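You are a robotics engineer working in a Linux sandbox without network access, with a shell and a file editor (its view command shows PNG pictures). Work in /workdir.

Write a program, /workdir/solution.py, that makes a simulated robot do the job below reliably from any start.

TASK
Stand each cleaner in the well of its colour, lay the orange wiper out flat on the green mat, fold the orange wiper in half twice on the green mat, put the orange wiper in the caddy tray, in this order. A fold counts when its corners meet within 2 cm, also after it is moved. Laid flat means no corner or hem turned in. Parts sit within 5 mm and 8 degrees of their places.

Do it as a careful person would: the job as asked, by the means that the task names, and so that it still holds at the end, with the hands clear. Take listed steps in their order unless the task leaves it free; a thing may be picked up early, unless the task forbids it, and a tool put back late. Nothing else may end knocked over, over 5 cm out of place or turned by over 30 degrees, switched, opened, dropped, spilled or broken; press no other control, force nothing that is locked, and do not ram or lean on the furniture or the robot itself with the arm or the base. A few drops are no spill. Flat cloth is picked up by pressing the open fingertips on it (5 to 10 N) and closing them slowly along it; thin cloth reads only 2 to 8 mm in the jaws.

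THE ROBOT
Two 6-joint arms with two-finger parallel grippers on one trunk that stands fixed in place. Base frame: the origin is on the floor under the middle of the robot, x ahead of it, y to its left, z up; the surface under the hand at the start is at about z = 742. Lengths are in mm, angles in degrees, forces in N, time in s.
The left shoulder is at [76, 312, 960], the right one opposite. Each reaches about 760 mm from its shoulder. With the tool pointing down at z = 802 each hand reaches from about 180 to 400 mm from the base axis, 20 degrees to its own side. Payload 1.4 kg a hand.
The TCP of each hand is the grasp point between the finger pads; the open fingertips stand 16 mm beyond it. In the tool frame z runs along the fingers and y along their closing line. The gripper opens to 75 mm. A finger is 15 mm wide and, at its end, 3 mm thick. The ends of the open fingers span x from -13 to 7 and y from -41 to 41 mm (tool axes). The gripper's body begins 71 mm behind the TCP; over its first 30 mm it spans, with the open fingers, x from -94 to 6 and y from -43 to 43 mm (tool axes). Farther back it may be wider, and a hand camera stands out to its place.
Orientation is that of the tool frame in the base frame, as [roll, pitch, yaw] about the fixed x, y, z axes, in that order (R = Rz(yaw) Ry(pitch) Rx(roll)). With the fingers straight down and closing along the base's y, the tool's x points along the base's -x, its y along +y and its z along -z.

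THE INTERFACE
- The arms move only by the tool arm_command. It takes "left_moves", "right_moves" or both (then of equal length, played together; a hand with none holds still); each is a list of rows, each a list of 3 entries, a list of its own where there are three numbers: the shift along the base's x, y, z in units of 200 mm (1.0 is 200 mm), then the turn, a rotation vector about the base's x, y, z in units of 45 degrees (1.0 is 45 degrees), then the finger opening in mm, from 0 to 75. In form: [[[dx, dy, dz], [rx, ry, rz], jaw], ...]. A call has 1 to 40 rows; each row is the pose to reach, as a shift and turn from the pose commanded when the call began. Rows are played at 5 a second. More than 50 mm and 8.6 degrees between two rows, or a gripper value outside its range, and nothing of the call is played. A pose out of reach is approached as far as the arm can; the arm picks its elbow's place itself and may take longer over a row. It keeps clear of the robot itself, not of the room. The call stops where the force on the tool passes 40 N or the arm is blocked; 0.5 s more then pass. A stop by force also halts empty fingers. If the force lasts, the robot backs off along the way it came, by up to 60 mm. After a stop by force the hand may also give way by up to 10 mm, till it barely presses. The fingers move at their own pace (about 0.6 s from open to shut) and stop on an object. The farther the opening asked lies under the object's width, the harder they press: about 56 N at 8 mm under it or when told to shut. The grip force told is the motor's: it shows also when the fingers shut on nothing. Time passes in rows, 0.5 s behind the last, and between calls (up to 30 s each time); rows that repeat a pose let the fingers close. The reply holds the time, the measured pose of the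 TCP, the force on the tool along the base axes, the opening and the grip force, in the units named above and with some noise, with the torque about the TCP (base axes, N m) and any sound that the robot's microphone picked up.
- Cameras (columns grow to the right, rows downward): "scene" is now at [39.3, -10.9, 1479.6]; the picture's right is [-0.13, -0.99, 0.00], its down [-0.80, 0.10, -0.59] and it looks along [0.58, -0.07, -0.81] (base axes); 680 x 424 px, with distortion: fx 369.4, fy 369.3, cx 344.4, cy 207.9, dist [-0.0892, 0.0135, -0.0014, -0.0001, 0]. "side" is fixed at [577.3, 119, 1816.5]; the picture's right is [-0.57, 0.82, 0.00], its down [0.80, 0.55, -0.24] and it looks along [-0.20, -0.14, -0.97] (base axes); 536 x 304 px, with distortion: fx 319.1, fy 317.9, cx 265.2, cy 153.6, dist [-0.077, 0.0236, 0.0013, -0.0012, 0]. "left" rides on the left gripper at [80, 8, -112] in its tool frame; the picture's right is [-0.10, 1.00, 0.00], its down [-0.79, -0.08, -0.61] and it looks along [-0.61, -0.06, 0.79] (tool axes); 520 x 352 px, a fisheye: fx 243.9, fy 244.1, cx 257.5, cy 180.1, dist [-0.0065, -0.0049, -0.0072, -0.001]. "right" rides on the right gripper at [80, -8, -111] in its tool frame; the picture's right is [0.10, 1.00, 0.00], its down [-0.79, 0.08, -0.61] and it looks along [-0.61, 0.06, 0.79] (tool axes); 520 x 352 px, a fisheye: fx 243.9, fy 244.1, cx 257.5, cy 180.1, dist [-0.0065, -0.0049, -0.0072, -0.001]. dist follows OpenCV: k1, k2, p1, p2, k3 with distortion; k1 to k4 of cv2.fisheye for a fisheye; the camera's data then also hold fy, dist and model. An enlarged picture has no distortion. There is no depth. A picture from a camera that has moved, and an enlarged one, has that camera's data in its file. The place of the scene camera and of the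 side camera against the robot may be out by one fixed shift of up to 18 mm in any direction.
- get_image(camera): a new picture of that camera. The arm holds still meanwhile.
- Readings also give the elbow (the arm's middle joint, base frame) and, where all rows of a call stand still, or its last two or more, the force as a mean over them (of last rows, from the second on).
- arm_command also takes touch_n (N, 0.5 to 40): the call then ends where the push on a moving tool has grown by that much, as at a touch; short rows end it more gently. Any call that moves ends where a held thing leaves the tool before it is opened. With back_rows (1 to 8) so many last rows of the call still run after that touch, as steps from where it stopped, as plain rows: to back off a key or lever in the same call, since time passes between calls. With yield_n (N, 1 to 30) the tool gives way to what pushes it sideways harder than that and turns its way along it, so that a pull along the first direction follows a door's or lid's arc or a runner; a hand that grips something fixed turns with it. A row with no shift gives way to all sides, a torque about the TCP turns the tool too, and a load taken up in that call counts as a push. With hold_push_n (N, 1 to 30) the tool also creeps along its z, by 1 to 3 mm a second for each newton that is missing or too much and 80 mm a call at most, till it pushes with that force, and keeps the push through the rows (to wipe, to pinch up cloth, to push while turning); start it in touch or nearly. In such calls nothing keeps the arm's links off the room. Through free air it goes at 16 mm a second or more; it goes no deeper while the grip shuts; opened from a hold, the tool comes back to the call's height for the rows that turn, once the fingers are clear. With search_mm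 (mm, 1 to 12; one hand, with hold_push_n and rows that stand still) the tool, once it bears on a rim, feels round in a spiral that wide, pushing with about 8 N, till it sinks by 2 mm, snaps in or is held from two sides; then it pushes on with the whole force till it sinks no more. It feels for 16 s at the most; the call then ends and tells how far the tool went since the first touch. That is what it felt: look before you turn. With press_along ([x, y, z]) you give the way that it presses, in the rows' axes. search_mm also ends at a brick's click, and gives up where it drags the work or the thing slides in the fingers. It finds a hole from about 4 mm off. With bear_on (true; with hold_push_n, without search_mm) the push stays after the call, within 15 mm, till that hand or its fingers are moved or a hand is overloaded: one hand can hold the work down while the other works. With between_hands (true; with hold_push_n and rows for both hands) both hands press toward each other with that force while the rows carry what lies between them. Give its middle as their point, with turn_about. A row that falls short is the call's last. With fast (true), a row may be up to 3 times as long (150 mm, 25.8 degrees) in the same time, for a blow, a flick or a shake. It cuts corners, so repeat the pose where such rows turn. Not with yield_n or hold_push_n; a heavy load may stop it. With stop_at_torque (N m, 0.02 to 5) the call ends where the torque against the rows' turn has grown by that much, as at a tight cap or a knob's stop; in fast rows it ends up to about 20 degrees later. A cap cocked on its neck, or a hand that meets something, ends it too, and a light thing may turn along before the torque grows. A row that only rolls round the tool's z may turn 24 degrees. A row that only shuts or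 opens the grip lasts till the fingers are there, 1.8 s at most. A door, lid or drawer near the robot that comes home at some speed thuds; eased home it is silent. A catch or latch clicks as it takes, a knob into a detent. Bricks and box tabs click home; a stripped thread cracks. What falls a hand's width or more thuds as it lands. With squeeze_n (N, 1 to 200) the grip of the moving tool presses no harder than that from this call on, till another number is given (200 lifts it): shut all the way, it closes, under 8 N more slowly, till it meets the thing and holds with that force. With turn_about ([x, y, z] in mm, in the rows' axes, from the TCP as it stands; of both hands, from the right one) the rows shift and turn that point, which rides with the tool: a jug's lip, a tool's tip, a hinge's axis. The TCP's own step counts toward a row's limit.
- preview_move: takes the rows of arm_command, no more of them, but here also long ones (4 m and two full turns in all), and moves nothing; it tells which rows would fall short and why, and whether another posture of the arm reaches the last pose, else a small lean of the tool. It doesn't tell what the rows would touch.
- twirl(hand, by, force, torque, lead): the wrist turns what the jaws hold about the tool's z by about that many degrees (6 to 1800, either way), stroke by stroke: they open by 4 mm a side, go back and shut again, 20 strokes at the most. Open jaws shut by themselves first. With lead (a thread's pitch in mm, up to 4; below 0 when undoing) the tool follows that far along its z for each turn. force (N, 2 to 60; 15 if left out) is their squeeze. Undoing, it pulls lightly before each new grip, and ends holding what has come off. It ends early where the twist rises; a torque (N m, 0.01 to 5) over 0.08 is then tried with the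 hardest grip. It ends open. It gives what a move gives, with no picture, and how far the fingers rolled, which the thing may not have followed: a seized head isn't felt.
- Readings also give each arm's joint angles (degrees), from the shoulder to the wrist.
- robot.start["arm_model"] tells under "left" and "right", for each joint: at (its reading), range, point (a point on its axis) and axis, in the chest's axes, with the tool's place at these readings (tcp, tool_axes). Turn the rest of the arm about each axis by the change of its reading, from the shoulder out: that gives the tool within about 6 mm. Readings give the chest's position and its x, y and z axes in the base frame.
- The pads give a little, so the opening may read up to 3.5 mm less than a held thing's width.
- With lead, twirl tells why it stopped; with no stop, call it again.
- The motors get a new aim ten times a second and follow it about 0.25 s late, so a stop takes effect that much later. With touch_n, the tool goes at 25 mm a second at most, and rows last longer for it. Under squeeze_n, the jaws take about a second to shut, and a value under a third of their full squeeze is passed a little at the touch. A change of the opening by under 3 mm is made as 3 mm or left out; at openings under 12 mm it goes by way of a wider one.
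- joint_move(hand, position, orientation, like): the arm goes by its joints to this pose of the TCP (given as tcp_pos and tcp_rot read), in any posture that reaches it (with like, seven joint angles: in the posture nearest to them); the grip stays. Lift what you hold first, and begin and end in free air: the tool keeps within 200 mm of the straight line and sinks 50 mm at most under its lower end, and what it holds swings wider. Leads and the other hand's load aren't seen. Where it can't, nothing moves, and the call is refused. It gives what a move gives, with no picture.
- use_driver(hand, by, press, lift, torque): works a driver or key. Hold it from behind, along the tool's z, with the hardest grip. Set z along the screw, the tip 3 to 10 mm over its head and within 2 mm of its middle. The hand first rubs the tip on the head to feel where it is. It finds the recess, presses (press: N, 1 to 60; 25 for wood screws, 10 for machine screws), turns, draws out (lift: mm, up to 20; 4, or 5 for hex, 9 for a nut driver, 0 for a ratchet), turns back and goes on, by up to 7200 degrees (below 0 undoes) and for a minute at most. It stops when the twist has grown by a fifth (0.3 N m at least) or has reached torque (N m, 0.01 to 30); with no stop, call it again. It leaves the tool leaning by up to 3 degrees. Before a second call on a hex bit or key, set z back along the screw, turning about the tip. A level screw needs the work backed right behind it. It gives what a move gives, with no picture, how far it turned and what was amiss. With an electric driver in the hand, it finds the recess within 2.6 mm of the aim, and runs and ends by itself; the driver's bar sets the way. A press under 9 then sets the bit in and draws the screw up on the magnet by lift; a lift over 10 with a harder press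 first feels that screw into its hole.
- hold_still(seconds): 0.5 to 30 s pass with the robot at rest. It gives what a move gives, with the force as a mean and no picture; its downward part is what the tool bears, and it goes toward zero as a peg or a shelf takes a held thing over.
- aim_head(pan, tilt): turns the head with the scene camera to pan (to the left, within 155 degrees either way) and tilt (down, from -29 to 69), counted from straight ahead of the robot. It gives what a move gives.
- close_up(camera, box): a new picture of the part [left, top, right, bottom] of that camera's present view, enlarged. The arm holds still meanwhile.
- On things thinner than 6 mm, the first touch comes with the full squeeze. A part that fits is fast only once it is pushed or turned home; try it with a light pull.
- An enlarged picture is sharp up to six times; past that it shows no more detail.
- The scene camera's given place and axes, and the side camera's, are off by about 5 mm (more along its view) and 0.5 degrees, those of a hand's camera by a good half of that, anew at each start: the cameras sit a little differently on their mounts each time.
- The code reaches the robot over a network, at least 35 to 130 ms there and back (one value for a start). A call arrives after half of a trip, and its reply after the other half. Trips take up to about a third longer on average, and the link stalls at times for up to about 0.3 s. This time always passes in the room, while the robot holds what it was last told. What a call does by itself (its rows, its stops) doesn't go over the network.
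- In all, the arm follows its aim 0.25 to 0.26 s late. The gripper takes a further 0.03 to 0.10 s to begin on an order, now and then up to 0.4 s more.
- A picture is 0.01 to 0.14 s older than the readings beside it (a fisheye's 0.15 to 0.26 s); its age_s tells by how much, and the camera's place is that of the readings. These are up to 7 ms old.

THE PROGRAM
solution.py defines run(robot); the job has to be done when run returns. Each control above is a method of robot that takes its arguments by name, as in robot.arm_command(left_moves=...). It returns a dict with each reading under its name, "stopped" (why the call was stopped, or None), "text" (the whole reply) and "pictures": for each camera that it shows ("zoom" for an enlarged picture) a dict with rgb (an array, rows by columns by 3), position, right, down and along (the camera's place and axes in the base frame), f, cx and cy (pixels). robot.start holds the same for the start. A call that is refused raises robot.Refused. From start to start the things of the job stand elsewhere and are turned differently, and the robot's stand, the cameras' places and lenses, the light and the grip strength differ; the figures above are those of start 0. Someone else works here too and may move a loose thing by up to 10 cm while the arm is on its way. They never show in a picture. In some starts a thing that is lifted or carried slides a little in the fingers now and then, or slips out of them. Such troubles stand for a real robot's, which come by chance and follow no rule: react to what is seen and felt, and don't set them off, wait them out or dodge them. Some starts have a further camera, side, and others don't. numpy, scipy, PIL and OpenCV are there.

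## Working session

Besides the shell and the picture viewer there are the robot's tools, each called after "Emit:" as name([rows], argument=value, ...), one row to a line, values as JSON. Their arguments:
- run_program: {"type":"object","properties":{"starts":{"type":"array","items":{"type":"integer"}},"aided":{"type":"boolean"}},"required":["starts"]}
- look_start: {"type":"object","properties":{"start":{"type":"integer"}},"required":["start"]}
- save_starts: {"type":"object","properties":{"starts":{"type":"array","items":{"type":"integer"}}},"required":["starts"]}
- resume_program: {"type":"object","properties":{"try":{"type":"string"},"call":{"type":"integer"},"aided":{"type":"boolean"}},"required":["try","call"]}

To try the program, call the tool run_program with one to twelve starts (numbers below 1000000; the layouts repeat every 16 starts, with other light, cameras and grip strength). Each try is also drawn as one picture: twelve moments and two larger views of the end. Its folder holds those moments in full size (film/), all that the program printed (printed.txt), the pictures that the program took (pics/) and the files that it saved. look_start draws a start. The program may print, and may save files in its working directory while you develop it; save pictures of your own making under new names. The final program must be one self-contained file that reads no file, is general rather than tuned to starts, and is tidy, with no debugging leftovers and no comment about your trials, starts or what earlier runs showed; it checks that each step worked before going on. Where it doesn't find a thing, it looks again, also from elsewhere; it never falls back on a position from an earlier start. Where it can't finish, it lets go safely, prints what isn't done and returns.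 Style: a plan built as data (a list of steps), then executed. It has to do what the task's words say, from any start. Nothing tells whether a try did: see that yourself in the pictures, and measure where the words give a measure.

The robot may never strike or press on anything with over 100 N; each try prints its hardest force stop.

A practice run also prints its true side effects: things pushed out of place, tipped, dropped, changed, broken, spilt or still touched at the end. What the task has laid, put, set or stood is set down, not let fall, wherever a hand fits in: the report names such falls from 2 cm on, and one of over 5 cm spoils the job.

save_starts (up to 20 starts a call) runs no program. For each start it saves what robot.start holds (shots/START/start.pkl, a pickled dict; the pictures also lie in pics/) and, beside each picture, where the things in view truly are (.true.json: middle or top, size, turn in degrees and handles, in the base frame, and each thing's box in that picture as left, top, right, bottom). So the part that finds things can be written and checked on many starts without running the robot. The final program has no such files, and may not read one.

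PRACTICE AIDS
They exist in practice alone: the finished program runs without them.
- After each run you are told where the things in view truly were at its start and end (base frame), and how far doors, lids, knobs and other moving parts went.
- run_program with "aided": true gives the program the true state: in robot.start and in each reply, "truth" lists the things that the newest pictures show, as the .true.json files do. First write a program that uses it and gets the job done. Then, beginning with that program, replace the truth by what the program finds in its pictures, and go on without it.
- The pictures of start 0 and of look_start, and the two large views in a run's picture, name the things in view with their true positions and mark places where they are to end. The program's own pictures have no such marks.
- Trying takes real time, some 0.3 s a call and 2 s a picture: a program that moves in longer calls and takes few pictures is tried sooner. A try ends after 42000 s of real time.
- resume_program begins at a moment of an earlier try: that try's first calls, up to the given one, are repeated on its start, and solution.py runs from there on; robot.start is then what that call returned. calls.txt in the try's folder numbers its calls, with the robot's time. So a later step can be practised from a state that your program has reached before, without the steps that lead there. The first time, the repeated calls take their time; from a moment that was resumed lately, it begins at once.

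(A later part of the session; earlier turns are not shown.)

Emit:
run_program(starts=[280,281,282,283,284,285,286,287,288,289,290,291])

```text
start 280: the program ran to its end; ended at 534 s after 319 calls; force stops 0; side effects: none; picture: runs/146_start280/film.png
truly, at the start (base frame, mm): contact cleaner can middle [688.0, 130.0, 802.0], turned 134.0 degrees; alcohol bottle middle [607.0, 212.0, 790.0], turned -26.0 degrees; swab tube middle [502.0, 162.0, 785.0], turned -116.0 degrees; grease pen middle [617.0, 310.0, 795.0], turned -88.0 degrees; orange wiper middle [334.0, -63.0, 764.0], its own corners [[382.0, 26.0, 750.0], [389.0, -71.0, 743.0], [308.0, -124.0, 743.0], [319.0, 15.0, 789.0]], 21% lying open; green mat top [360.0, -95.0, 742.0], turned 90.0 degrees; caddy tray top [294.0, 230.0, 744.0], turned 90.0 degrees; cleaning caddy middle [325.0, 230.0, 759.0], turned -90.0 degrees; black plug middle [422.0, 407.0, 746.0], turned -90.0 degrees; black lead middle [294.0, 431.0, 743.0]; black plug middle [422.0, 455.0, 746.0], turned -90.0 degrees; blue plug middle [422.0, 509.0, 746.0], turned -90.0 degrees; blue lead middle [294.0, 533.0, 743.0]; blue plug middle [422.0, 557.0, 746.0], turned -90.0 degrees
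truly, at the end (base frame, mm): contact cleaner can middle [423.0, 297.0, 807.0], turned 78.0 degrees; alcohol bottle middle [424.0, 245.0, 795.0], turned -96.0 degrees; swab tube middle [424.0, 197.0, 790.0], turned -107.0 degrees; grease pen middle [424.0, 156.0, 800.0], turned -107.0 degrees; orange wiper middle [304.0, 226.0, 748.0], its own corners [[374.0, 152.0, 750.0], [375.0, 158.0, 747.0], [376.0, 159.0, 745.0], [373.0, 159.0, 753.0]], 25% lying open; green mat top [360.0, -95.0, 742.0], turned 90.0 degrees; caddy tray top [294.0, 230.0, 744.0], turned 90.0 degrees; blue lead middle [294.0, 533.0, 743.0]; black lead middle [294.0, 431.0, 743.0]; blue work t-shirt middle [374.0, -616.0, 786.0], its own corners (two of the hem, then the upper outer ends) [[472.0, -659.0, 742.0], [440.0, -640.0, 741.0], [471.0, -576.0, 770.0], [470.0, -591.0, 744.0]], the middle of its top edge [315.0, -595.0, 819.0], 12% lying open; blue plug middle [422.0, 509.0, 746.0], turned -90.0 degrees; black plug middle [422.0, 455.0, 746.0], turned -90.0 degrees; blue plug middle [422.0, 557.0, 746.0], turned -90.0 degrees; brown lead middle [294.0, 635.0, 743.0]; black plug middle [422.0, 407.0, 746.0], turned -90.0 degrees; brown plug middle [422.0, 611.0, 746.0], turned -90.0 degrees

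start 281: the program ran to its end; ended at 1198 s after 624 calls; force stops 0; side effects: none; picture: runs/146_start281/film.png
truly, at the start (base frame, mm): contact cleaner can middle [624.0, 85.0, 802.0], turned 12.0 degrees; alcohol bottle middle [555.0, 56.0, 790.0], turned 8.0 degrees; swab tube middle [574.0, 169.0, 785.0], turned -34.0 degrees; grease pen middle [667.0, 160.0, 795.0], turned -120.0 degrees; orange wiper middle [423.0, -177.0, 762.0], its own corners [[484.0, -103.0, 751.0], [480.0, -197.0, 743.0], [365.0, -209.0, 743.0], [421.0, -99.0, 752.0]], 22% lying open; green mat top [410.0, -195.0, 742.0], turned 90.0 degrees; caddy tray top [344.0, 130.0, 744.0], turned 90.0 degrees; blue lead middle [344.0, 433.0, 743.0]; brown lead middle [344.0, 535.0, 743.0]; black lead middle [344.0, 331.0, 743.0]; blue plug middle [472.0, 457.0, 746.0], turned -90.0 degrees; blue plug middle [472.0, 409.0, 746.0], turned -90.0 degrees; brown plug middle [472.0, 511.0, 746.0], turned -90.0 degrees; black plug middle [472.0, 355.0, 746.0], turned -90.0 degrees; brown plug middle [472.0, 559.0, 746.0], turned -90.0 degrees; black plug middle [472.0, 307.0, 746.0], turned -90.0 degrees
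truly, at the end (base frame, mm): contact cleaner can middle [474.0, 197.0, 807.0], turned -7.0 degrees; alcohol bottle middle [472.0, 143.0, 795.0], turned -100.0 degrees; swab tube middle [473.0, 97.0, 790.0], turned -95.0 degrees; grease pen middle [474.0, 56.0, 800.0], turned -123.0 degrees; orange wiper middle [344.0, 135.0, 748.0], its own corners [[407.0, 60.0, 745.0], [403.0, 56.0, 747.0], [401.0, 55.0, 754.0], [400.0, 58.0, 757.0]], 26% lying open; green mat top [410.0, -195.0, 742.0], turned 90.0 degrees; caddy tray top [344.0, 130.0, 744.0], turned 90.0 degrees; blue lead middle [344.0, 433.0, 743.0]; brown lead middle [344.0, 535.0, 743.0]; blue plug middle [472.0, 457.0, 746.0], turned -90.0 degrees; brown plug middle [472.0, 511.0, 746.0], turned -90.0 degrees; black lead middle [344.0, 331.0, 743.0]; blue plug middle [472.0, 409.0, 746.0], turned -90.0 degrees; brown plug middle [472.0, 559.0, 746.0], turned -90.0 degrees; black plug middle [472.0, 355.0, 746.0], turned -90.0 degrees; blue work t-shirt middle [424.0, -716.0, 786.0], its own corners (two of the hem, then the upper outer ends) [[522.0, -759.0, 742.0], [490.0, -740.0, 741.0], [520.0, -676.0, 770.0], [520.0, -691.0, 744.0]], the middle of its top edge [365.0, -695.0, 819.0], 12% lying open
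Trouble: the right hand's camera does not show a whole, smooth edge.

start 282: the program ran to its end; ended at 553 s after 324 calls; force stops 0; side effects: none; picture: runs/146_start282/film.png
truly, at the start (base frame, mm): contact cleaner can middle [686.0, -32.0, 802.0], turned 31.0 degrees; alcohol bottle middle [717.0, 133.0, 790.0], turned -144.0 degrees; swab tube middle [542.0, 122.0, 785.0], turned -55.0 degrees; grease pen middle [527.0, 226.0, 795.0], turned -98.0 degrees; orange wiper middle [358.0, -252.0, 759.0], its own corners [[478.0, -240.0, 743.0], [410.0, -305.0, 743.0], [278.0, -251.0, 743.0], [297.0, -155.0, 743.0]], 29% lying open; green mat top [360.0, -195.0, 742.0], turned 90.0 degrees; caddy tray top [294.0, 130.0, 744.0], turned 90.0 degrees; blue lead middle [294.0, 433.0, 743.0]; brown lead middle [294.0, 535.0, 743.0]; black lead middle [294.0, 331.0, 743.0]; blue plug middle [422.0, 457.0, 746.0], turned -90.0 degrees; blue plug middle [422.0, 409.0, 746.0], turned -90.0 degrees; brown plug middle [422.0, 511.0, 746.0], turned -90.0 degrees; black plug middle [422.0, 355.0, 746.0], turned -90.0 degrees; brown plug middle [422.0, 559.0, 746.0], turned -90.0 degrees; black plug middle [422.0, 307.0, 746.0], turned -90.0 degrees
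truly, at the end (base frame, mm): contact cleaner can middle [424.0, 197.0, 807.0], turned -18.0 degrees; alcohol bottle middle [424.0, 143.0, 795.0], turned 147.0 degrees; swab tube middle [424.0, 97.0, 790.0], turned -125.0 degrees; grease pen middle [423.0, 56.0, 800.0], turned -117.0 degrees; orange wiper middle [305.0, 135.0, 748.0], its own corners [[372.0, 64.0, 756.0], [375.0, 67.0, 745.0], [373.0, 66.0, 746.0], [372.0, 63.0, 750.0]], 25% lying open; green mat top [360.0, -195.0, 742.0], turned 90.0 degrees; caddy tray top [294.0, 130.0, 744.0], turned 90.0 degrees; brown lead middle [294.0, 535.0, 743.0]; blue lead middle [294.0, 433.0, 743.0]; brown plug middle [422.0, 511.0, 746.0], turned -90.0 degrees; blue plug middle [422.0, 457.0, 746.0], turned -90.0 degrees; brown plug middle [422.0, 559.0, 746.0], turned -90.0 degrees; blue plug middle [422.0, 409.0, 746.0], turned -90.0 degrees; black lead middle [294.0, 331.0, 743.0]; black plug middle [422.0, 355.0, 746.0], turned -90.0 degrees; blue work t-shirt middle [374.0, -716.0, 786.0], its own corners (two of the hem, then the upper outer ends) [[472.0, -759.0, 742.0], [440.0, -740.0, 741.0], [470.0, -676.0, 770.0], [470.0, -691.0, 744.0]], the middle of its top edge [315.0, -695.0, 819.0], 12% lying open

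start 283: the program ran to its end; ended at 666 s after 478 calls; force stops 0; side effects: caddy bottle on the floor; picture: runs/146_start283/film.png
truly, at the start (base frame, mm): contact cleaner can middle [611.0, 264.0, 802.0], turned -97.0 degrees; alcohol bottle middle [505.0, 226.0, 790.0], turned -3.0 degrees; swab tube middle [613.0, 140.0, 785.0], turned 56.0 degrees; grease pen middle [596.0, 348.0, 795.0], turned -112.0 degrees; orange wiper middle [417.0, -51.0, 760.0], its own corners [[508.0, -3.0, 756.0], [471.0, -86.0, 743.0], [354.0, -55.0, 743.0], [382.0, 34.0, 744.0]], 23% lying open; green mat top [360.0, -45.0, 742.0], turned 90.0 degrees; caddy tray top [294.0, 280.0, 744.0], turned 90.0 degrees; cleaning caddy middle [325.0, 280.0, 759.0], turned -90.0 degrees; black lead middle [294.0, 481.0, 743.0]; black plug middle [422.0, 457.0, 746.0], turned -90.0 degrees; black plug middle [422.0, 505.0, 746.0], turned -90.0 degrees; blue plug middle [422.0, 559.0, 746.0], turned -90.0 degrees; blue lead middle [294.0, 583.0, 743.0]
truly, at the end (base frame, mm): contact cleaner can middle [423.0, 347.0, 807.0], turned -88.0 degrees; alcohol bottle middle [-314.0, 388.0, 19.0], turned 22.0 degrees; swab tube middle [423.0, 247.0, 790.0], turned -25.0 degrees; grease pen middle [424.0, 207.0, 800.0], turned -112.0 degrees; orange wiper middle [417.0, -51.0, 760.0], its own corners [[508.0, -3.0, 756.0], [471.0, -86.0, 743.0], [354.0, -55.0, 743.0], [382.0, 34.0, 744.0]], 23% lying open; green mat top [360.0, -45.0, 742.0], turned 90.0 degrees; caddy tray top [294.0, 280.0, 744.0], turned 90.0 degrees; blue work t-shirt middle [374.0, -566.0, 786.0], its own corners (two of the hem, then the upper outer ends) [[472.0, -609.0, 742.0],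 [440.0, -590.0, 741.0], [471.0, -526.0, 770.0], [470.0, -541.0, 744.0]], the middle of its top edge [315.0, -545.0, 819.0], 12% lying open; black lead middle [307.0, 485.0, 743.0]; blue lead middle [294.0, 583.0, 743.0]; black plug middle [430.0, 514.0, 746.0], turned -87.0 degrees; black plug middle [435.0, 495.0, 746.0], turned -75.0 degrees; blue plug middle [422.0, 559.0, 746.0], turned -90.0 degrees; blue plug middle [422.0, 607.0, 746.0], turned -90.0 degrees; brown lead middle [294.0, 685.0, 743.0]; brown plug middle [422.0, 661.0, 746.0], turned -90.0 degrees
Trouble: a move ended early: stopped in row 17 (left hand): the held thing left the tool; the commanded pose is now the measured one.
Trouble: a cleaner is not to be seen, or no hand has room to take it.
Trouble: a cleaner is not to be seen, or no hand has room to take it.
Trouble: a cleaner is not to be seen, or no hand has room to take it.
Trouble: a cleaner is not to be seen, or no hand has room to take it.
Trouble: a cleaner is not to be seen, or no hand has room to take it.
Trouble: a cleaner is not to be seen, or no hand has room to take it.
Trouble: a cleaner is not to be seen, or no hand has room to take it.
Trouble: a cleaner is not to be seen, or no hand has room to take it.
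Trouble: a cleaner is not to be seen, or no hand has room to take it.
Trouble: a cleaner is not to be seen, or no hand has room to take it.
Trouble: a cleaner is not to be seen, or no hand has room to take it.
Not done: stand each cleaner in the well of its colour.
Not done: lay the wiper out flat on the mat.
Not done: fold the wiper in half.
Not done: fold the wiper in half again.
Not done: put the wiper in the tray.
Not done: press the wiper's corners together.

start 284: the program ran to its end; ended at 694 s after 375 calls; force stops 0; side effects: none; picture: runs/146_start284/film.png
truly, at the start (base frame, mm): contact cleaner can middle [498.0, 244.0, 802.0], turned 94.0 degrees; alcohol bottle middle [670.0, 160.0, 790.0], turned -174.0 degrees; swab tube middle [612.0, 35.0, 785.0], turned -156.0 degrees; grease pen middle [600.0, 335.0, 795.0], turned -63.0 degrees; orange wiper middle [363.0, -74.0, 764.0], its own corners [[449.0, -60.0, 753.0], [394.0, -117.0, 743.0], [321.0, -111.0, 773.0], [349.0, 18.0, 743.0]], 22% lying open; green mat top [360.0, -45.0, 742.0], turned 90.0 degrees; caddy tray top [294.0, 280.0, 744.0], turned 90.0 degrees; black lead middle [294.0, 481.0, 743.0]; blue lead middle [294.0, 583.0, 743.0]; brown lead middle [294.0, 685.0, 743.0]; black plug middle [422.0, 505.0, 746.0], turned -90.0 degrees; black plug middle [422.0, 457.0, 746.0], turned -90.0 degrees; blue plug middle [422.0, 559.0, 746.0], turned -90.0 degrees; blue plug middle [422.0, 607.0, 746.0], turned -90.0 degrees; brown plug middle [422.0, 661.0, 746.0], turned -90.0 degrees; cleaning caddy middle [325.0, 280.0, 759.0], turned -90.0 degrees
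truly, at the end (base frame, mm): contact cleaner can middle [424.0, 347.0, 807.0], turned 14.0 degrees; alcohol bottle middle [423.0, 294.0, 795.0], turned 107.0 degrees; swab tube middle [424.0, 246.0, 790.0], turned 144.0 degrees; grease pen middle [423.0, 206.0, 800.0], turned -73.0 degrees; orange wiper middle [315.0, 278.0, 749.0], its own corners [[390.0, 226.0, 745.0], [390.0, 217.0, 751.0], [390.0, 220.0, 748.0], [380.0, 217.0, 754.0]], 25% lying open; green mat top [360.0, -45.0, 742.0], turned 90.0 degrees; caddy tray top [294.0, 280.0, 744.0], turned 90.0 degrees; blue work t-shirt middle [374.0, -566.0, 786.0], its own corners (two of the hem, then the upper outer ends) [[472.0, -609.0, 742.0], [440.0, -590.0, 741.0], [470.0, -526.0, 770.0], [470.0, -541.0, 744.0]], the middle of its top edge [315.0, -545.0, 819.0], 12% lying open; black lead middle [294.0, 481.0, 743.0]; blue lead middle [294.0, 583.0, 743.0]; black plug middle [422.0, 505.0, 746.0], turned -90.0 degrees; black plug middle [422.0, 457.0, 746.0], turned -90.0 degrees; blue plug middle [422.0, 559.0, 746.0], turned -90.0 degrees; blue plug middle [422.0, 607.0, 746.0], turned -90.0 degrees; brown lead middle [294.0, 685.0, 743.0]; brown plug middle [422.0, 661.0, 746.0], turned -90.0 degrees
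Trouble: the left hand's camera does not show a whole, smooth edge.

start 285: the program ran to its end; ended at 845 s after 445 calls; force stops 0; side effects: none; picture: runs/146_start285/film.png
truly, at the start (base frame, mm): contact cleaner can middle [674.0, 68.0, 802.0], turned -38.0 degrees; alcohol bottle middle [613.0, 153.0, 790.0], turned 20.0 degrees; swab tube middle [512.0, 53.0, 785.0], turned 20.0 degrees; grease pen middle [504.0, 214.0, 795.0], turned -81.0 degrees; orange wiper middle [313.0, -187.0, 757.0], its own corners [[402.0, -110.0, 745.0], [382.0, -196.0, 743.0], [289.0, -248.0, 743.0], [199.0, -129.0, 743.0]], 36% lying open; green mat top [360.0, -195.0, 742.0], turned 90.0 degrees; caddy tray top [294.0, 130.0, 744.0], turned 90.0 degrees; blue lead middle [294.0, 433.0, 743.0]; brown lead middle [294.0, 535.0, 743.0]; black lead middle [294.0, 331.0, 743.0]; blue plug middle [422.0, 457.0, 746.0], turned -90.0 degrees; blue plug middle [422.0, 409.0, 746.0], turned -90.0 degrees; brown plug middle [422.0, 511.0, 746.0], turned -90.0 degrees; black plug middle [422.0, 355.0, 746.0], turned -90.0 degrees; brown plug middle [422.0, 559.0, 746.0], turned -90.0 degrees; black plug middle [422.0, 307.0, 746.0], turned -90.0 degrees
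truly, at the end (base frame, mm): contact cleaner can middle [424.0, 198.0, 807.0], turned -97.0 degrees; alcohol bottle middle [424.0, 145.0, 795.0], turned -50.0 degrees; swab tube middle [423.0, 96.0, 790.0], turned -40.0 degrees; grease pen middle [423.0, 58.0, 800.0], turned -100.0 degrees; orange wiper middle [309.0, 140.0, 748.0], its own corners [[388.0, 84.0, 745.0], [390.0, 89.0, 758.0], [390.0, 81.0, 754.0], [387.0, 83.0, 746.0]], 26% lying open; green mat top [360.0, -195.0, 742.0], turned 90.0 degrees; caddy tray top [294.0, 130.0, 744.0], turned 90.0 degrees; brown lead middle [294.0, 535.0, 743.0]; blue lead middle [294.0, 433.0, 743.0]; brown plug middle [422.0, 511.0, 746.0], turned -90.0 degrees; blue plug middle [422.0, 457.0, 746.0], turned -90.0 degrees; brown plug middle [422.0, 559.0, 746.0], turned -90.0 degrees; blue plug middle [422.0, 409.0, 746.0], turned -90.0 degrees; black lead middle [294.0, 331.0, 743.0]; black plug middle [422.0, 355.0, 746.0], turned -90.0 degrees; blue work t-shirt middle [374.0, -716.0, 786.0], its own corners (two of the hem, then the upper outer ends) [[473.0, -759.0, 742.0], [440.0, -740.0, 741.0], [471.0, -676.0, 770.0], [470.0, -691.0, 744.0]], the middle of its top edge [315.0, -695.0, 819.0], 12% lying open
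Trouble: the fingers have missed the middle of the wiper.

start 286: the program ran to its end; ended at 716 s after 371 calls; force stops 1, the hardest at 40 N; side effects: none; picture: runs/146_start286/film.png
truly, at the start (base frame, mm): contact cleaner can middle [682.0, 131.0, 802.0], turned 47.0 degrees; alcohol bottle middle [740.0, 215.0, 790.0], turned 22.0 degrees; swab tube middle [551.0, 196.0, 785.0], turned 41.0 degrees; grease pen middle [540.0, 322.0, 795.0], turned -89.0 degrees; orange wiper middle [376.0, -100.0, 767.0], its own corners [[460.0, -80.0, 743.0], [405.0, -141.0, 743.0], [326.0, -117.0, 778.0], [401.0, -23.0, 752.0]], 18% lying open; green mat top [410.0, -95.0, 742.0], turned 90.0 degrees; caddy tray top [344.0, 230.0, 744.0], turned 90.0 degrees; blue lead middle [344.0, 533.0, 743.0]; black lead middle [344.0, 431.0, 743.0]; brown lead middle [344.0, 635.0, 743.0]; blue plug middle [472.0, 509.0, 746.0], turned -90.0 degrees; black plug middle [472.0, 455.0, 746.0], turned -90.0 degrees; blue plug middle [472.0, 557.0, 746.0], turned -90.0 degrees; black plug middle [472.0, 407.0, 746.0], turned -90.0 degrees; brown plug middle [472.0, 611.0, 746.0], turned -90.0 degrees; brown plug middle [472.0, 659.0, 746.0], turned -90.0 degrees
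truly, at the end (base frame, mm): contact cleaner can middle [473.0, 297.0, 807.0], turned -4.0 degrees; alcohol bottle middle [473.0, 243.0, 795.0], turned -37.0 degrees; swab tube middle [474.0, 198.0, 790.0], turned 1.0 degrees; grease pen middle [473.0, 158.0, 800.0], turned -109.0 degrees; orange wiper middle [361.0, 230.0, 749.0], its own corners [[429.0, 161.0, 745.0], [431.0, 163.0, 756.0], [430.0, 158.0, 751.0], [425.0, 158.0, 751.0]], 26% lying open; green mat top [410.0, -95.0, 742.0], turned 90.0 degrees; caddy tray top [344.0, 230.0, 744.0], turned 90.0 degrees; blue lead middle [344.0, 533.0, 743.0]; black lead middle [344.0, 431.0, 743.0]; blue work t-shirt middle [424.0, -616.0, 786.0], its own corners (two of the hem, then the upper outer ends) [[522.0, -659.0, 742.0], [490.0, -640.0, 741.0], [521.0, -576.0, 770.0], [520.0, -590.0, 744.0]], the middle of its top edge [365.0, -595.0, 819.0], 12% lying open; brown lead middle [344.0, 635.0, 743.0]; blue plug middle [472.0, 509.0, 746.0], turned -90.0 degrees; black plug middle [472.0, 455.0, 746.0], turned -90.0 degrees; blue plug middle [472.0, 557.0, 746.0], turned -90.0 degrees; black plug middle [472.0, 407.0, 746.0], turned -90.0 degrees; brown plug middle [472.0, 611.0, 746.0], turned -90.0 degrees
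Trouble: a hand has met something: stopped in row 4 (right hand): the force on the tool passed its limit at 40 N (the readings are from after the stop); the commanded pose is now the measured one.

start 287: the program ran to its end; ended at 921 s after 490 calls; force stops 0; side effects: none; picture: runs/146_start287/film.png
truly, at the start (base frame, mm): contact cleaner can middle [671.0, -37.0, 802.0], turned -24.0 degrees; alcohol bottle middle [626.0, 198.0, 790.0], turned -37.0 degrees; swab tube middle [544.0, 136.0, 785.0], turned -111.0 degrees; grease pen middle [565.0, 223.0, 795.0], turned -104.0 degrees; orange wiper middle [406.0, -109.0, 761.0], its own corners [[489.0, -46.0, 745.0], [456.0, -137.0, 743.0], [335.0, -127.0, 743.0], [428.0, -26.0, 774.0]], 23% lying open; green mat top [410.0, -145.0, 742.0], turned 90.0 degrees; caddy tray top [344.0, 180.0, 744.0], turned 90.0 degrees; blue lead middle [344.0, 483.0, 743.0]; black lead middle [344.0, 381.0, 743.0]; brown lead middle [344.0, 585.0, 743.0]; blue plug middle [472.0, 459.0, 746.0], turned -90.0 degrees; blue plug middle [472.0, 507.0, 746.0], turned -90.0 degrees; black plug middle [472.0, 405.0, 746.0], turned -90.0 degrees; brown plug middle [472.0, 561.0, 746.0], turned -90.0 degrees; black plug middle [472.0, 357.0, 746.0], turned -90.0 degrees; brown plug middle [472.0, 609.0, 746.0], turned -90.0 degrees
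truly, at the end (base frame, mm): contact cleaner can middle [474.0, 248.0, 807.0], turned -61.0 degrees; alcohol bottle middle [474.0, 195.0, 795.0], turned -107.0 degrees; swab tube middle [474.0, 147.0, 790.0], turned 179.0 degrees; grease pen middle [473.0, 106.0, 800.0], turned -124.0 degrees; orange wiper middle [357.0, 178.0, 749.0], its own corners [[424.0, 99.0, 753.0], [425.0, 107.0, 746.0], [424.0, 104.0, 745.0], [427.0, 115.0, 752.0]], 25% lying open; green mat top [410.0, -145.0, 742.0], turned 90.0 degrees; caddy tray top [344.0, 180.0, 744.0], turned 90.0 degrees; blue lead middle [344.0, 483.0, 743.0]; brown lead middle [344.0, 585.0, 743.0]; black lead middle [344.0, 381.0, 743.0]; blue plug middle [472.0, 507.0, 746.0], turned -90.0 degrees; blue plug middle [472.0, 459.0, 746.0], turned -90.0 degrees; brown plug middle [472.0, 561.0, 746.0], turned -90.0 degrees; blue work t-shirt middle [424.0, -666.0, 786.0], its own corners (two of the hem, then the upper outer ends) [[522.0, -709.0, 742.0], [490.0, -690.0, 741.0], [520.0, -626.0, 770.0], [520.0, -641.0, 744.0]], the middle of its top edge [365.0, -645.0, 819.0], 12% lying open; black plug middle [472.0, 405.0, 746.0], turned -90.0 degrees; brown plug middle [472.0, 609.0, 746.0], turned -90.0 degrees

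start 288: the program ran to its end; ended at 690 s after 393 calls; force stops 1, the hardest at 40 N; side effects: none; picture: runs/146_start288/film.png
truly, at the start (base frame, mm): contact cleaner can middle [615.0, 213.0, 802.0], turned 18.0 degrees; alcohol bottle middle [652.0, 84.0, 790.0], turned 108.0 degrees; swab tube middle [548.0, 140.0, 785.0], turned -62.0 degrees; grease pen middle [538.0, 192.0, 795.0], turned -80.0 degrees; orange wiper middle [439.0, -210.0, 762.0], its own corners [[526.0, -153.0, 743.0], [497.0, -240.0, 743.0], [386.0, -220.0, 743.0], [422.0, -128.0, 752.0]], 26% lying open; green mat top [410.0, -145.0, 742.0], turned 90.0 degrees; caddy tray top [344.0, 180.0, 744.0], turned 90.0 degrees; cleaning caddy middle [375.0, 180.0, 759.0], turned -90.0 degrees; black lead middle [344.0, 381.0, 743.0]; black plug middle [472.0, 357.0, 746.0], turned -90.0 degrees; black plug middle [472.0, 405.0, 746.0], turned -90.0 degrees; blue lead middle [344.0, 483.0, 743.0]; blue plug middle [472.0, 459.0, 746.0], turned -90.0 degrees
truly, at the end (base frame, mm): contact cleaner can middle [474.0, 247.0, 807.0], turned 18.0 degrees; alcohol bottle middle [474.0, 192.0, 795.0], turned -124.0 degrees; swab tube middle [473.0, 146.0, 790.0], turned -135.0 degrees; grease pen middle [474.0, 105.0, 800.0], turned -50.0 degrees; orange wiper middle [351.0, 177.0, 748.0], its own corners [[420.0, 107.0, 745.0], [416.0, 106.0, 749.0], [414.0, 98.0, 749.0], [412.0, 104.0, 759.0]], 26% lying open; green mat top [410.0, -145.0, 742.0], turned 90.0 degrees; caddy tray top [344.0, 178.0, 744.0], turned 90.0 degrees; blue lead middle [344.0, 483.0, 743.0]; brown lead middle [344.0, 585.0, 743.0]; black lead middle [344.0, 381.0, 743.0]; blue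 work t-shirt middle [424.0, -666.0, 786.0], its own corners (two of the hem, then the upper outer ends) [[523.0, -709.0, 742.0], [490.0, -690.0, 741.0], [521.0, -626.0, 770.0], [520.0, -640.0, 744.0]], the middle of its top edge [365.0, -645.0, 819.0], 12% lying open; blue plug middle [472.0, 507.0, 746.0], turned -90.0 degrees; blue plug middle [472.0, 459.0, 746.0], turned -90.0 degrees; brown plug middle [472.0, 561.0, 746.0], turned -90.0 degrees; black plug middle [472.0, 405.0, 746.0], turned -90.0 degrees; brown plug middle [472.0, 609.0, 746.0], turned -90.0 degrees
Trouble: a move ended early: stopped in row 4 (left hand): the force on the tool passed its limit at 40 N (the readings are from after the stop); the commanded pose is now the measured one.
Trouble: a move ended early: stopped in row 21 (left hand): the held thing left the tool; the commanded pose is now the measured one.

start 289: the program ran to its end; ended at 1002 s after 530 calls; force stops 0; side effects: none; picture: runs/146_start289/film.png
truly, at the start (base frame, mm): contact cleaner can middle [619.0, -45.0, 802.0], turned 47.0 degrees; alcohol bottle middle [634.0, 82.0, 790.0], turned 151.0 degrees; swab tube middle [627.0, -135.0, 785.0], turned 178.0 degrees; grease pen middle [486.0, 128.0, 795.0], turned -60.0 degrees; orange wiper middle [339.0, -208.0, 759.0], its own corners [[448.0, -200.0, 746.0], [380.0, -253.0, 743.0], [254.0, -195.0, 745.0], [343.0, -118.0, 757.0]], 27% lying open; green mat top [360.0, -245.0, 742.0], turned 90.0 degrees; caddy tray top [294.0, 80.0, 744.0], turned 90.0 degrees; blue lead middle [294.0, 383.0, 743.0]; brown lead middle [294.0, 485.0, 743.0]; blue plug middle [422.0, 407.0, 746.0], turned -90.0 degrees; brown plug middle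 [422.0, 461.0, 746.0], turned -90.0 degrees; black lead middle [294.0, 281.0, 743.0]; blue plug middle [422.0, 359.0, 746.0], turned -90.0 degrees; brown plug middle [422.0, 509.0, 746.0], turned -90.0 degrees; black plug middle [422.0, 305.0, 746.0], turned -90.0 degrees; black plug middle [422.0, 257.0, 746.0], turned -90.0 degrees
truly, at the end (base frame, mm): contact cleaner can middle [425.0, 146.0, 807.0], turned 8.0 degrees; alcohol bottle middle [425.0, 93.0, 795.0], turned 161.0 degrees; swab tube middle [424.0, 46.0, 790.0], turned -113.0 degrees; grease pen middle [424.0, 6.0, 800.0], turned -161.0 degrees; orange wiper middle [305.0, 86.0, 749.0], its own corners [[383.0, 21.0, 755.0], [371.0, 29.0, 765.0], [387.0, 27.0, 745.0], [381.0, 27.0, 753.0]], 25% lying open; green mat top [360.0, -245.0, 742.0], turned 90.0 degrees; caddy tray top [295.0, 80.0, 744.0], turned 90.0 degrees; brown lead middle [294.0, 485.0, 743.0]; blue lead middle [294.0, 383.0, 743.0]; brown plug middle [422.0, 509.0, 746.0], turned -90.0 degrees; brown plug middle [422.0, 461.0, 746.0], turned -90.0 degrees; blue plug middle [422.0, 407.0, 746.0], turned -90.0 degrees; blue plug middle [422.0, 359.0, 746.0], turned -90.0 degrees; black lead middle [294.0, 281.0, 743.0]; black plug middle [422.0, 305.0, 746.0], turned -90.0 degrees; black plug middle [422.0, 257.0, 746.0], turned -90.0 degrees
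Trouble: a move ended early: the left hand fell short.
Trouble: a move ended early: the left hand fell short.

start 290: the program ran to its end; ended at 809 s after 449 calls; force stops 0; side effects: none; picture: runs/146_start290/film.png
truly, at the start (base frame, mm): contact cleaner can middle [621.0, 71.0, 802.0], turned 49.0 degrees; alcohol bottle middle [662.0, -186.0, 790.0], turned -121.0 degrees; swab tube middle [610.0, -21.0, 785.0], turned -82.0 degrees; grease pen middle [540.0, 108.0, 795.0], turned -113.0 degrees; orange wiper middle [430.0, -224.0, 759.0], its own corners [[546.0, -219.0, 745.0], [480.0, -278.0, 743.0], [341.0, -205.0, 744.0], [394.0, -110.0, 752.0]], 30% lying open; green mat top [410.0, -245.0, 742.0], turned 90.0 degrees; caddy tray top [344.0, 80.0, 744.0], turned 90.0 degrees; blue lead middle [344.0, 383.0, 743.0]; brown lead middle [344.0, 485.0, 743.0]; black lead middle [344.0, 281.0, 743.0]; blue plug middle [472.0, 407.0, 746.0], turned -90.0 degrees; brown plug middle [472.0, 461.0, 746.0], turned -90.0 degrees; blue plug middle [472.0, 359.0, 746.0], turned -90.0 degrees; brown plug middle [472.0, 509.0, 746.0], turned -90.0 degrees; black plug middle [472.0, 305.0, 746.0], turned -90.0 degrees; black plug middle [472.0, 257.0, 746.0], turned -90.0 degrees
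truly, at the end (base frame, mm): contact cleaner can middle [473.0, 147.0, 807.0], turned 10.0 degrees; alcohol bottle middle [473.0, 95.0, 795.0], turned -93.0 degrees; swab tube middle [474.0, 48.0, 790.0], turned -32.0 degrees; grease pen middle [474.0, 8.0, 800.0], turned -44.0 degrees; orange wiper middle [350.0, 73.0, 748.0], its own corners [[420.0, 2.0, 753.0], [415.0, 2.0, 745.0], [421.0, 1.0, 746.0], [419.0, 0.0, 751.0]], 26% lying open; green mat top [410.0, -245.0, 742.0], turned 90.0 degrees; caddy tray top [344.0, 80.0, 744.0], turned 90.0 degrees; brown lead middle [344.0, 485.0, 743.0]; blue lead middle [344.0, 383.0, 743.0]; brown plug middle [472.0, 461.0, 746.0], turned -90.0 degrees; brown plug middle [472.0, 509.0, 746.0], turned -90.0 degrees; blue plug middle [472.0, 407.0, 746.0], turned -90.0 degrees; blue plug middle [472.0, 359.0, 746.0], turned -90.0 degrees; black lead middle [344.0, 281.0, 743.0]; black plug middle [472.0, 305.0, 746.0], turned -90.0 degrees; blue work t-shirt middle [424.0, -766.0, 786.0], its own corners (two of the hem, then the upper outer ends) [[522.0, -809.0, 742.0], [490.0, -790.0, 741.0], [520.0, -726.0, 770.0], [520.0, -741.0, 744.0]], the middle of its top edge [365.0, -745.0, 819.0], 12% lying open

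start 291: the program ran to its end; ended at 3216 s after 1509 calls; force stops 0; side effects: none; picture: runs/146_start291/film.png
truly, at the start (base frame, mm): contact cleaner can middle [503.0, 42.0, 802.0], turned 78.0 degrees; alcohol bottle middle [603.0, 73.0, 790.0], turned 135.0 degrees; swab tube middle [517.0, 159.0, 785.0], turned -176.0 degrees; grease pen middle [502.0, 112.0, 795.0], turned -76.0 degrees; orange wiper middle [415.0, -214.0, 759.0], its own corners [[509.0, -150.0, 743.0], [477.0, -241.0, 743.0], [357.0, -245.0, 743.0], [383.0, -133.0, 766.0]], 29% lying open; green mat top [360.0, -195.0, 742.0], turned 90.0 degrees; caddy tray top [294.0, 130.0, 744.0], turned 90.0 degrees; blue lead middle [294.0, 433.0, 743.0]; brown lead middle [294.0, 535.0, 743.0]; black lead middle [294.0, 331.0, 743.0]; blue plug middle [422.0, 457.0, 746.0], turned -90.0 degrees; blue plug middle [422.0, 409.0, 746.0], turned -90.0 degrees; brown plug middle [422.0, 511.0, 746.0], turned -90.0 degrees; black plug middle [422.0, 355.0, 746.0], turned -90.0 degrees; brown plug middle [422.0, 559.0, 746.0], turned -90.0 degrees; black plug middle [422.0, 307.0, 746.0], turned -90.0 degrees
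truly, at the end (base frame, mm): contact cleaner can middle [422.0, 198.0, 807.0], turned 19.0 degrees; alcohol bottle middle [423.0, 144.0, 795.0], turned 75.0 degrees; swab tube middle [423.0, 97.0, 790.0], turned -95.0 degrees; grease pen middle [422.0, 57.0, 800.0], turned -166.0 degrees; orange wiper middle [404.0, -154.0, 745.0], its own corners [[261.0, -6.0, 743.0], [271.0, -299.0, 752.0], [556.0, -281.0, 750.0], [525.0, -37.0, 771.0]], 90% lying open; green mat top [360.0, -195.0, 742.0], turned 90.0 degrees; caddy tray top [294.0, 130.0, 744.0], turned 90.0 degrees; blue lead middle [294.0, 433.0, 743.0]; brown lead middle [294.0, 535.0, 743.0]; blue plug middle [422.0, 457.0, 746.0], turned -90.0 degrees; brown plug middle [422.0, 511.0, 746.0], turned -90.0 degrees; blue plug middle [422.0, 409.0, 746.0], turned -90.0 degrees; brown plug middle [422.0, 559.0, 746.0], turned -90.0 degrees; black lead middle [294.0, 331.0, 743.0]; black plug middle [422.0, 355.0, 746.0], turned -90.0 degrees; blue work t-shirt middle [374.0, -716.0, 786.0], its own corners (two of the hem, then the upper outer ends) [[472.0, -759.0, 742.0], [440.0, -740.0, 741.0], [470.0, -676.0, 770.0], [470.0, -691.0, 744.0]], the middle of its top edge [315.0, -695.0, 819.0], 12% lying open
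Trouble: the right hand's camera does not show a whole, smooth edge.
Trouble: the right hand's camera does not show a whole, smooth edge.
Not done: lay the wiper out flat on the mat.
Not done: fold the wiper in half.
Not done: fold the wiper in half again.
Not done: put the wiper in the tray.
Not done: press the wiper's corners together.
```

```bash
cd /workdir; ls; ls -t tries 2>/dev/null | head; wc solution.py; cmp solution.py old/clean_146.py; grep -n "250" src/80_fold.py
```

```text
build.sh
clean.sh
dev
mont.py
old
pics
runs
shots
solution.py
src
start0
v
  2042  12815 108538 solution.py
17:        if len(spans) < 200 or spans[-5] - spans[4] < 250:
```

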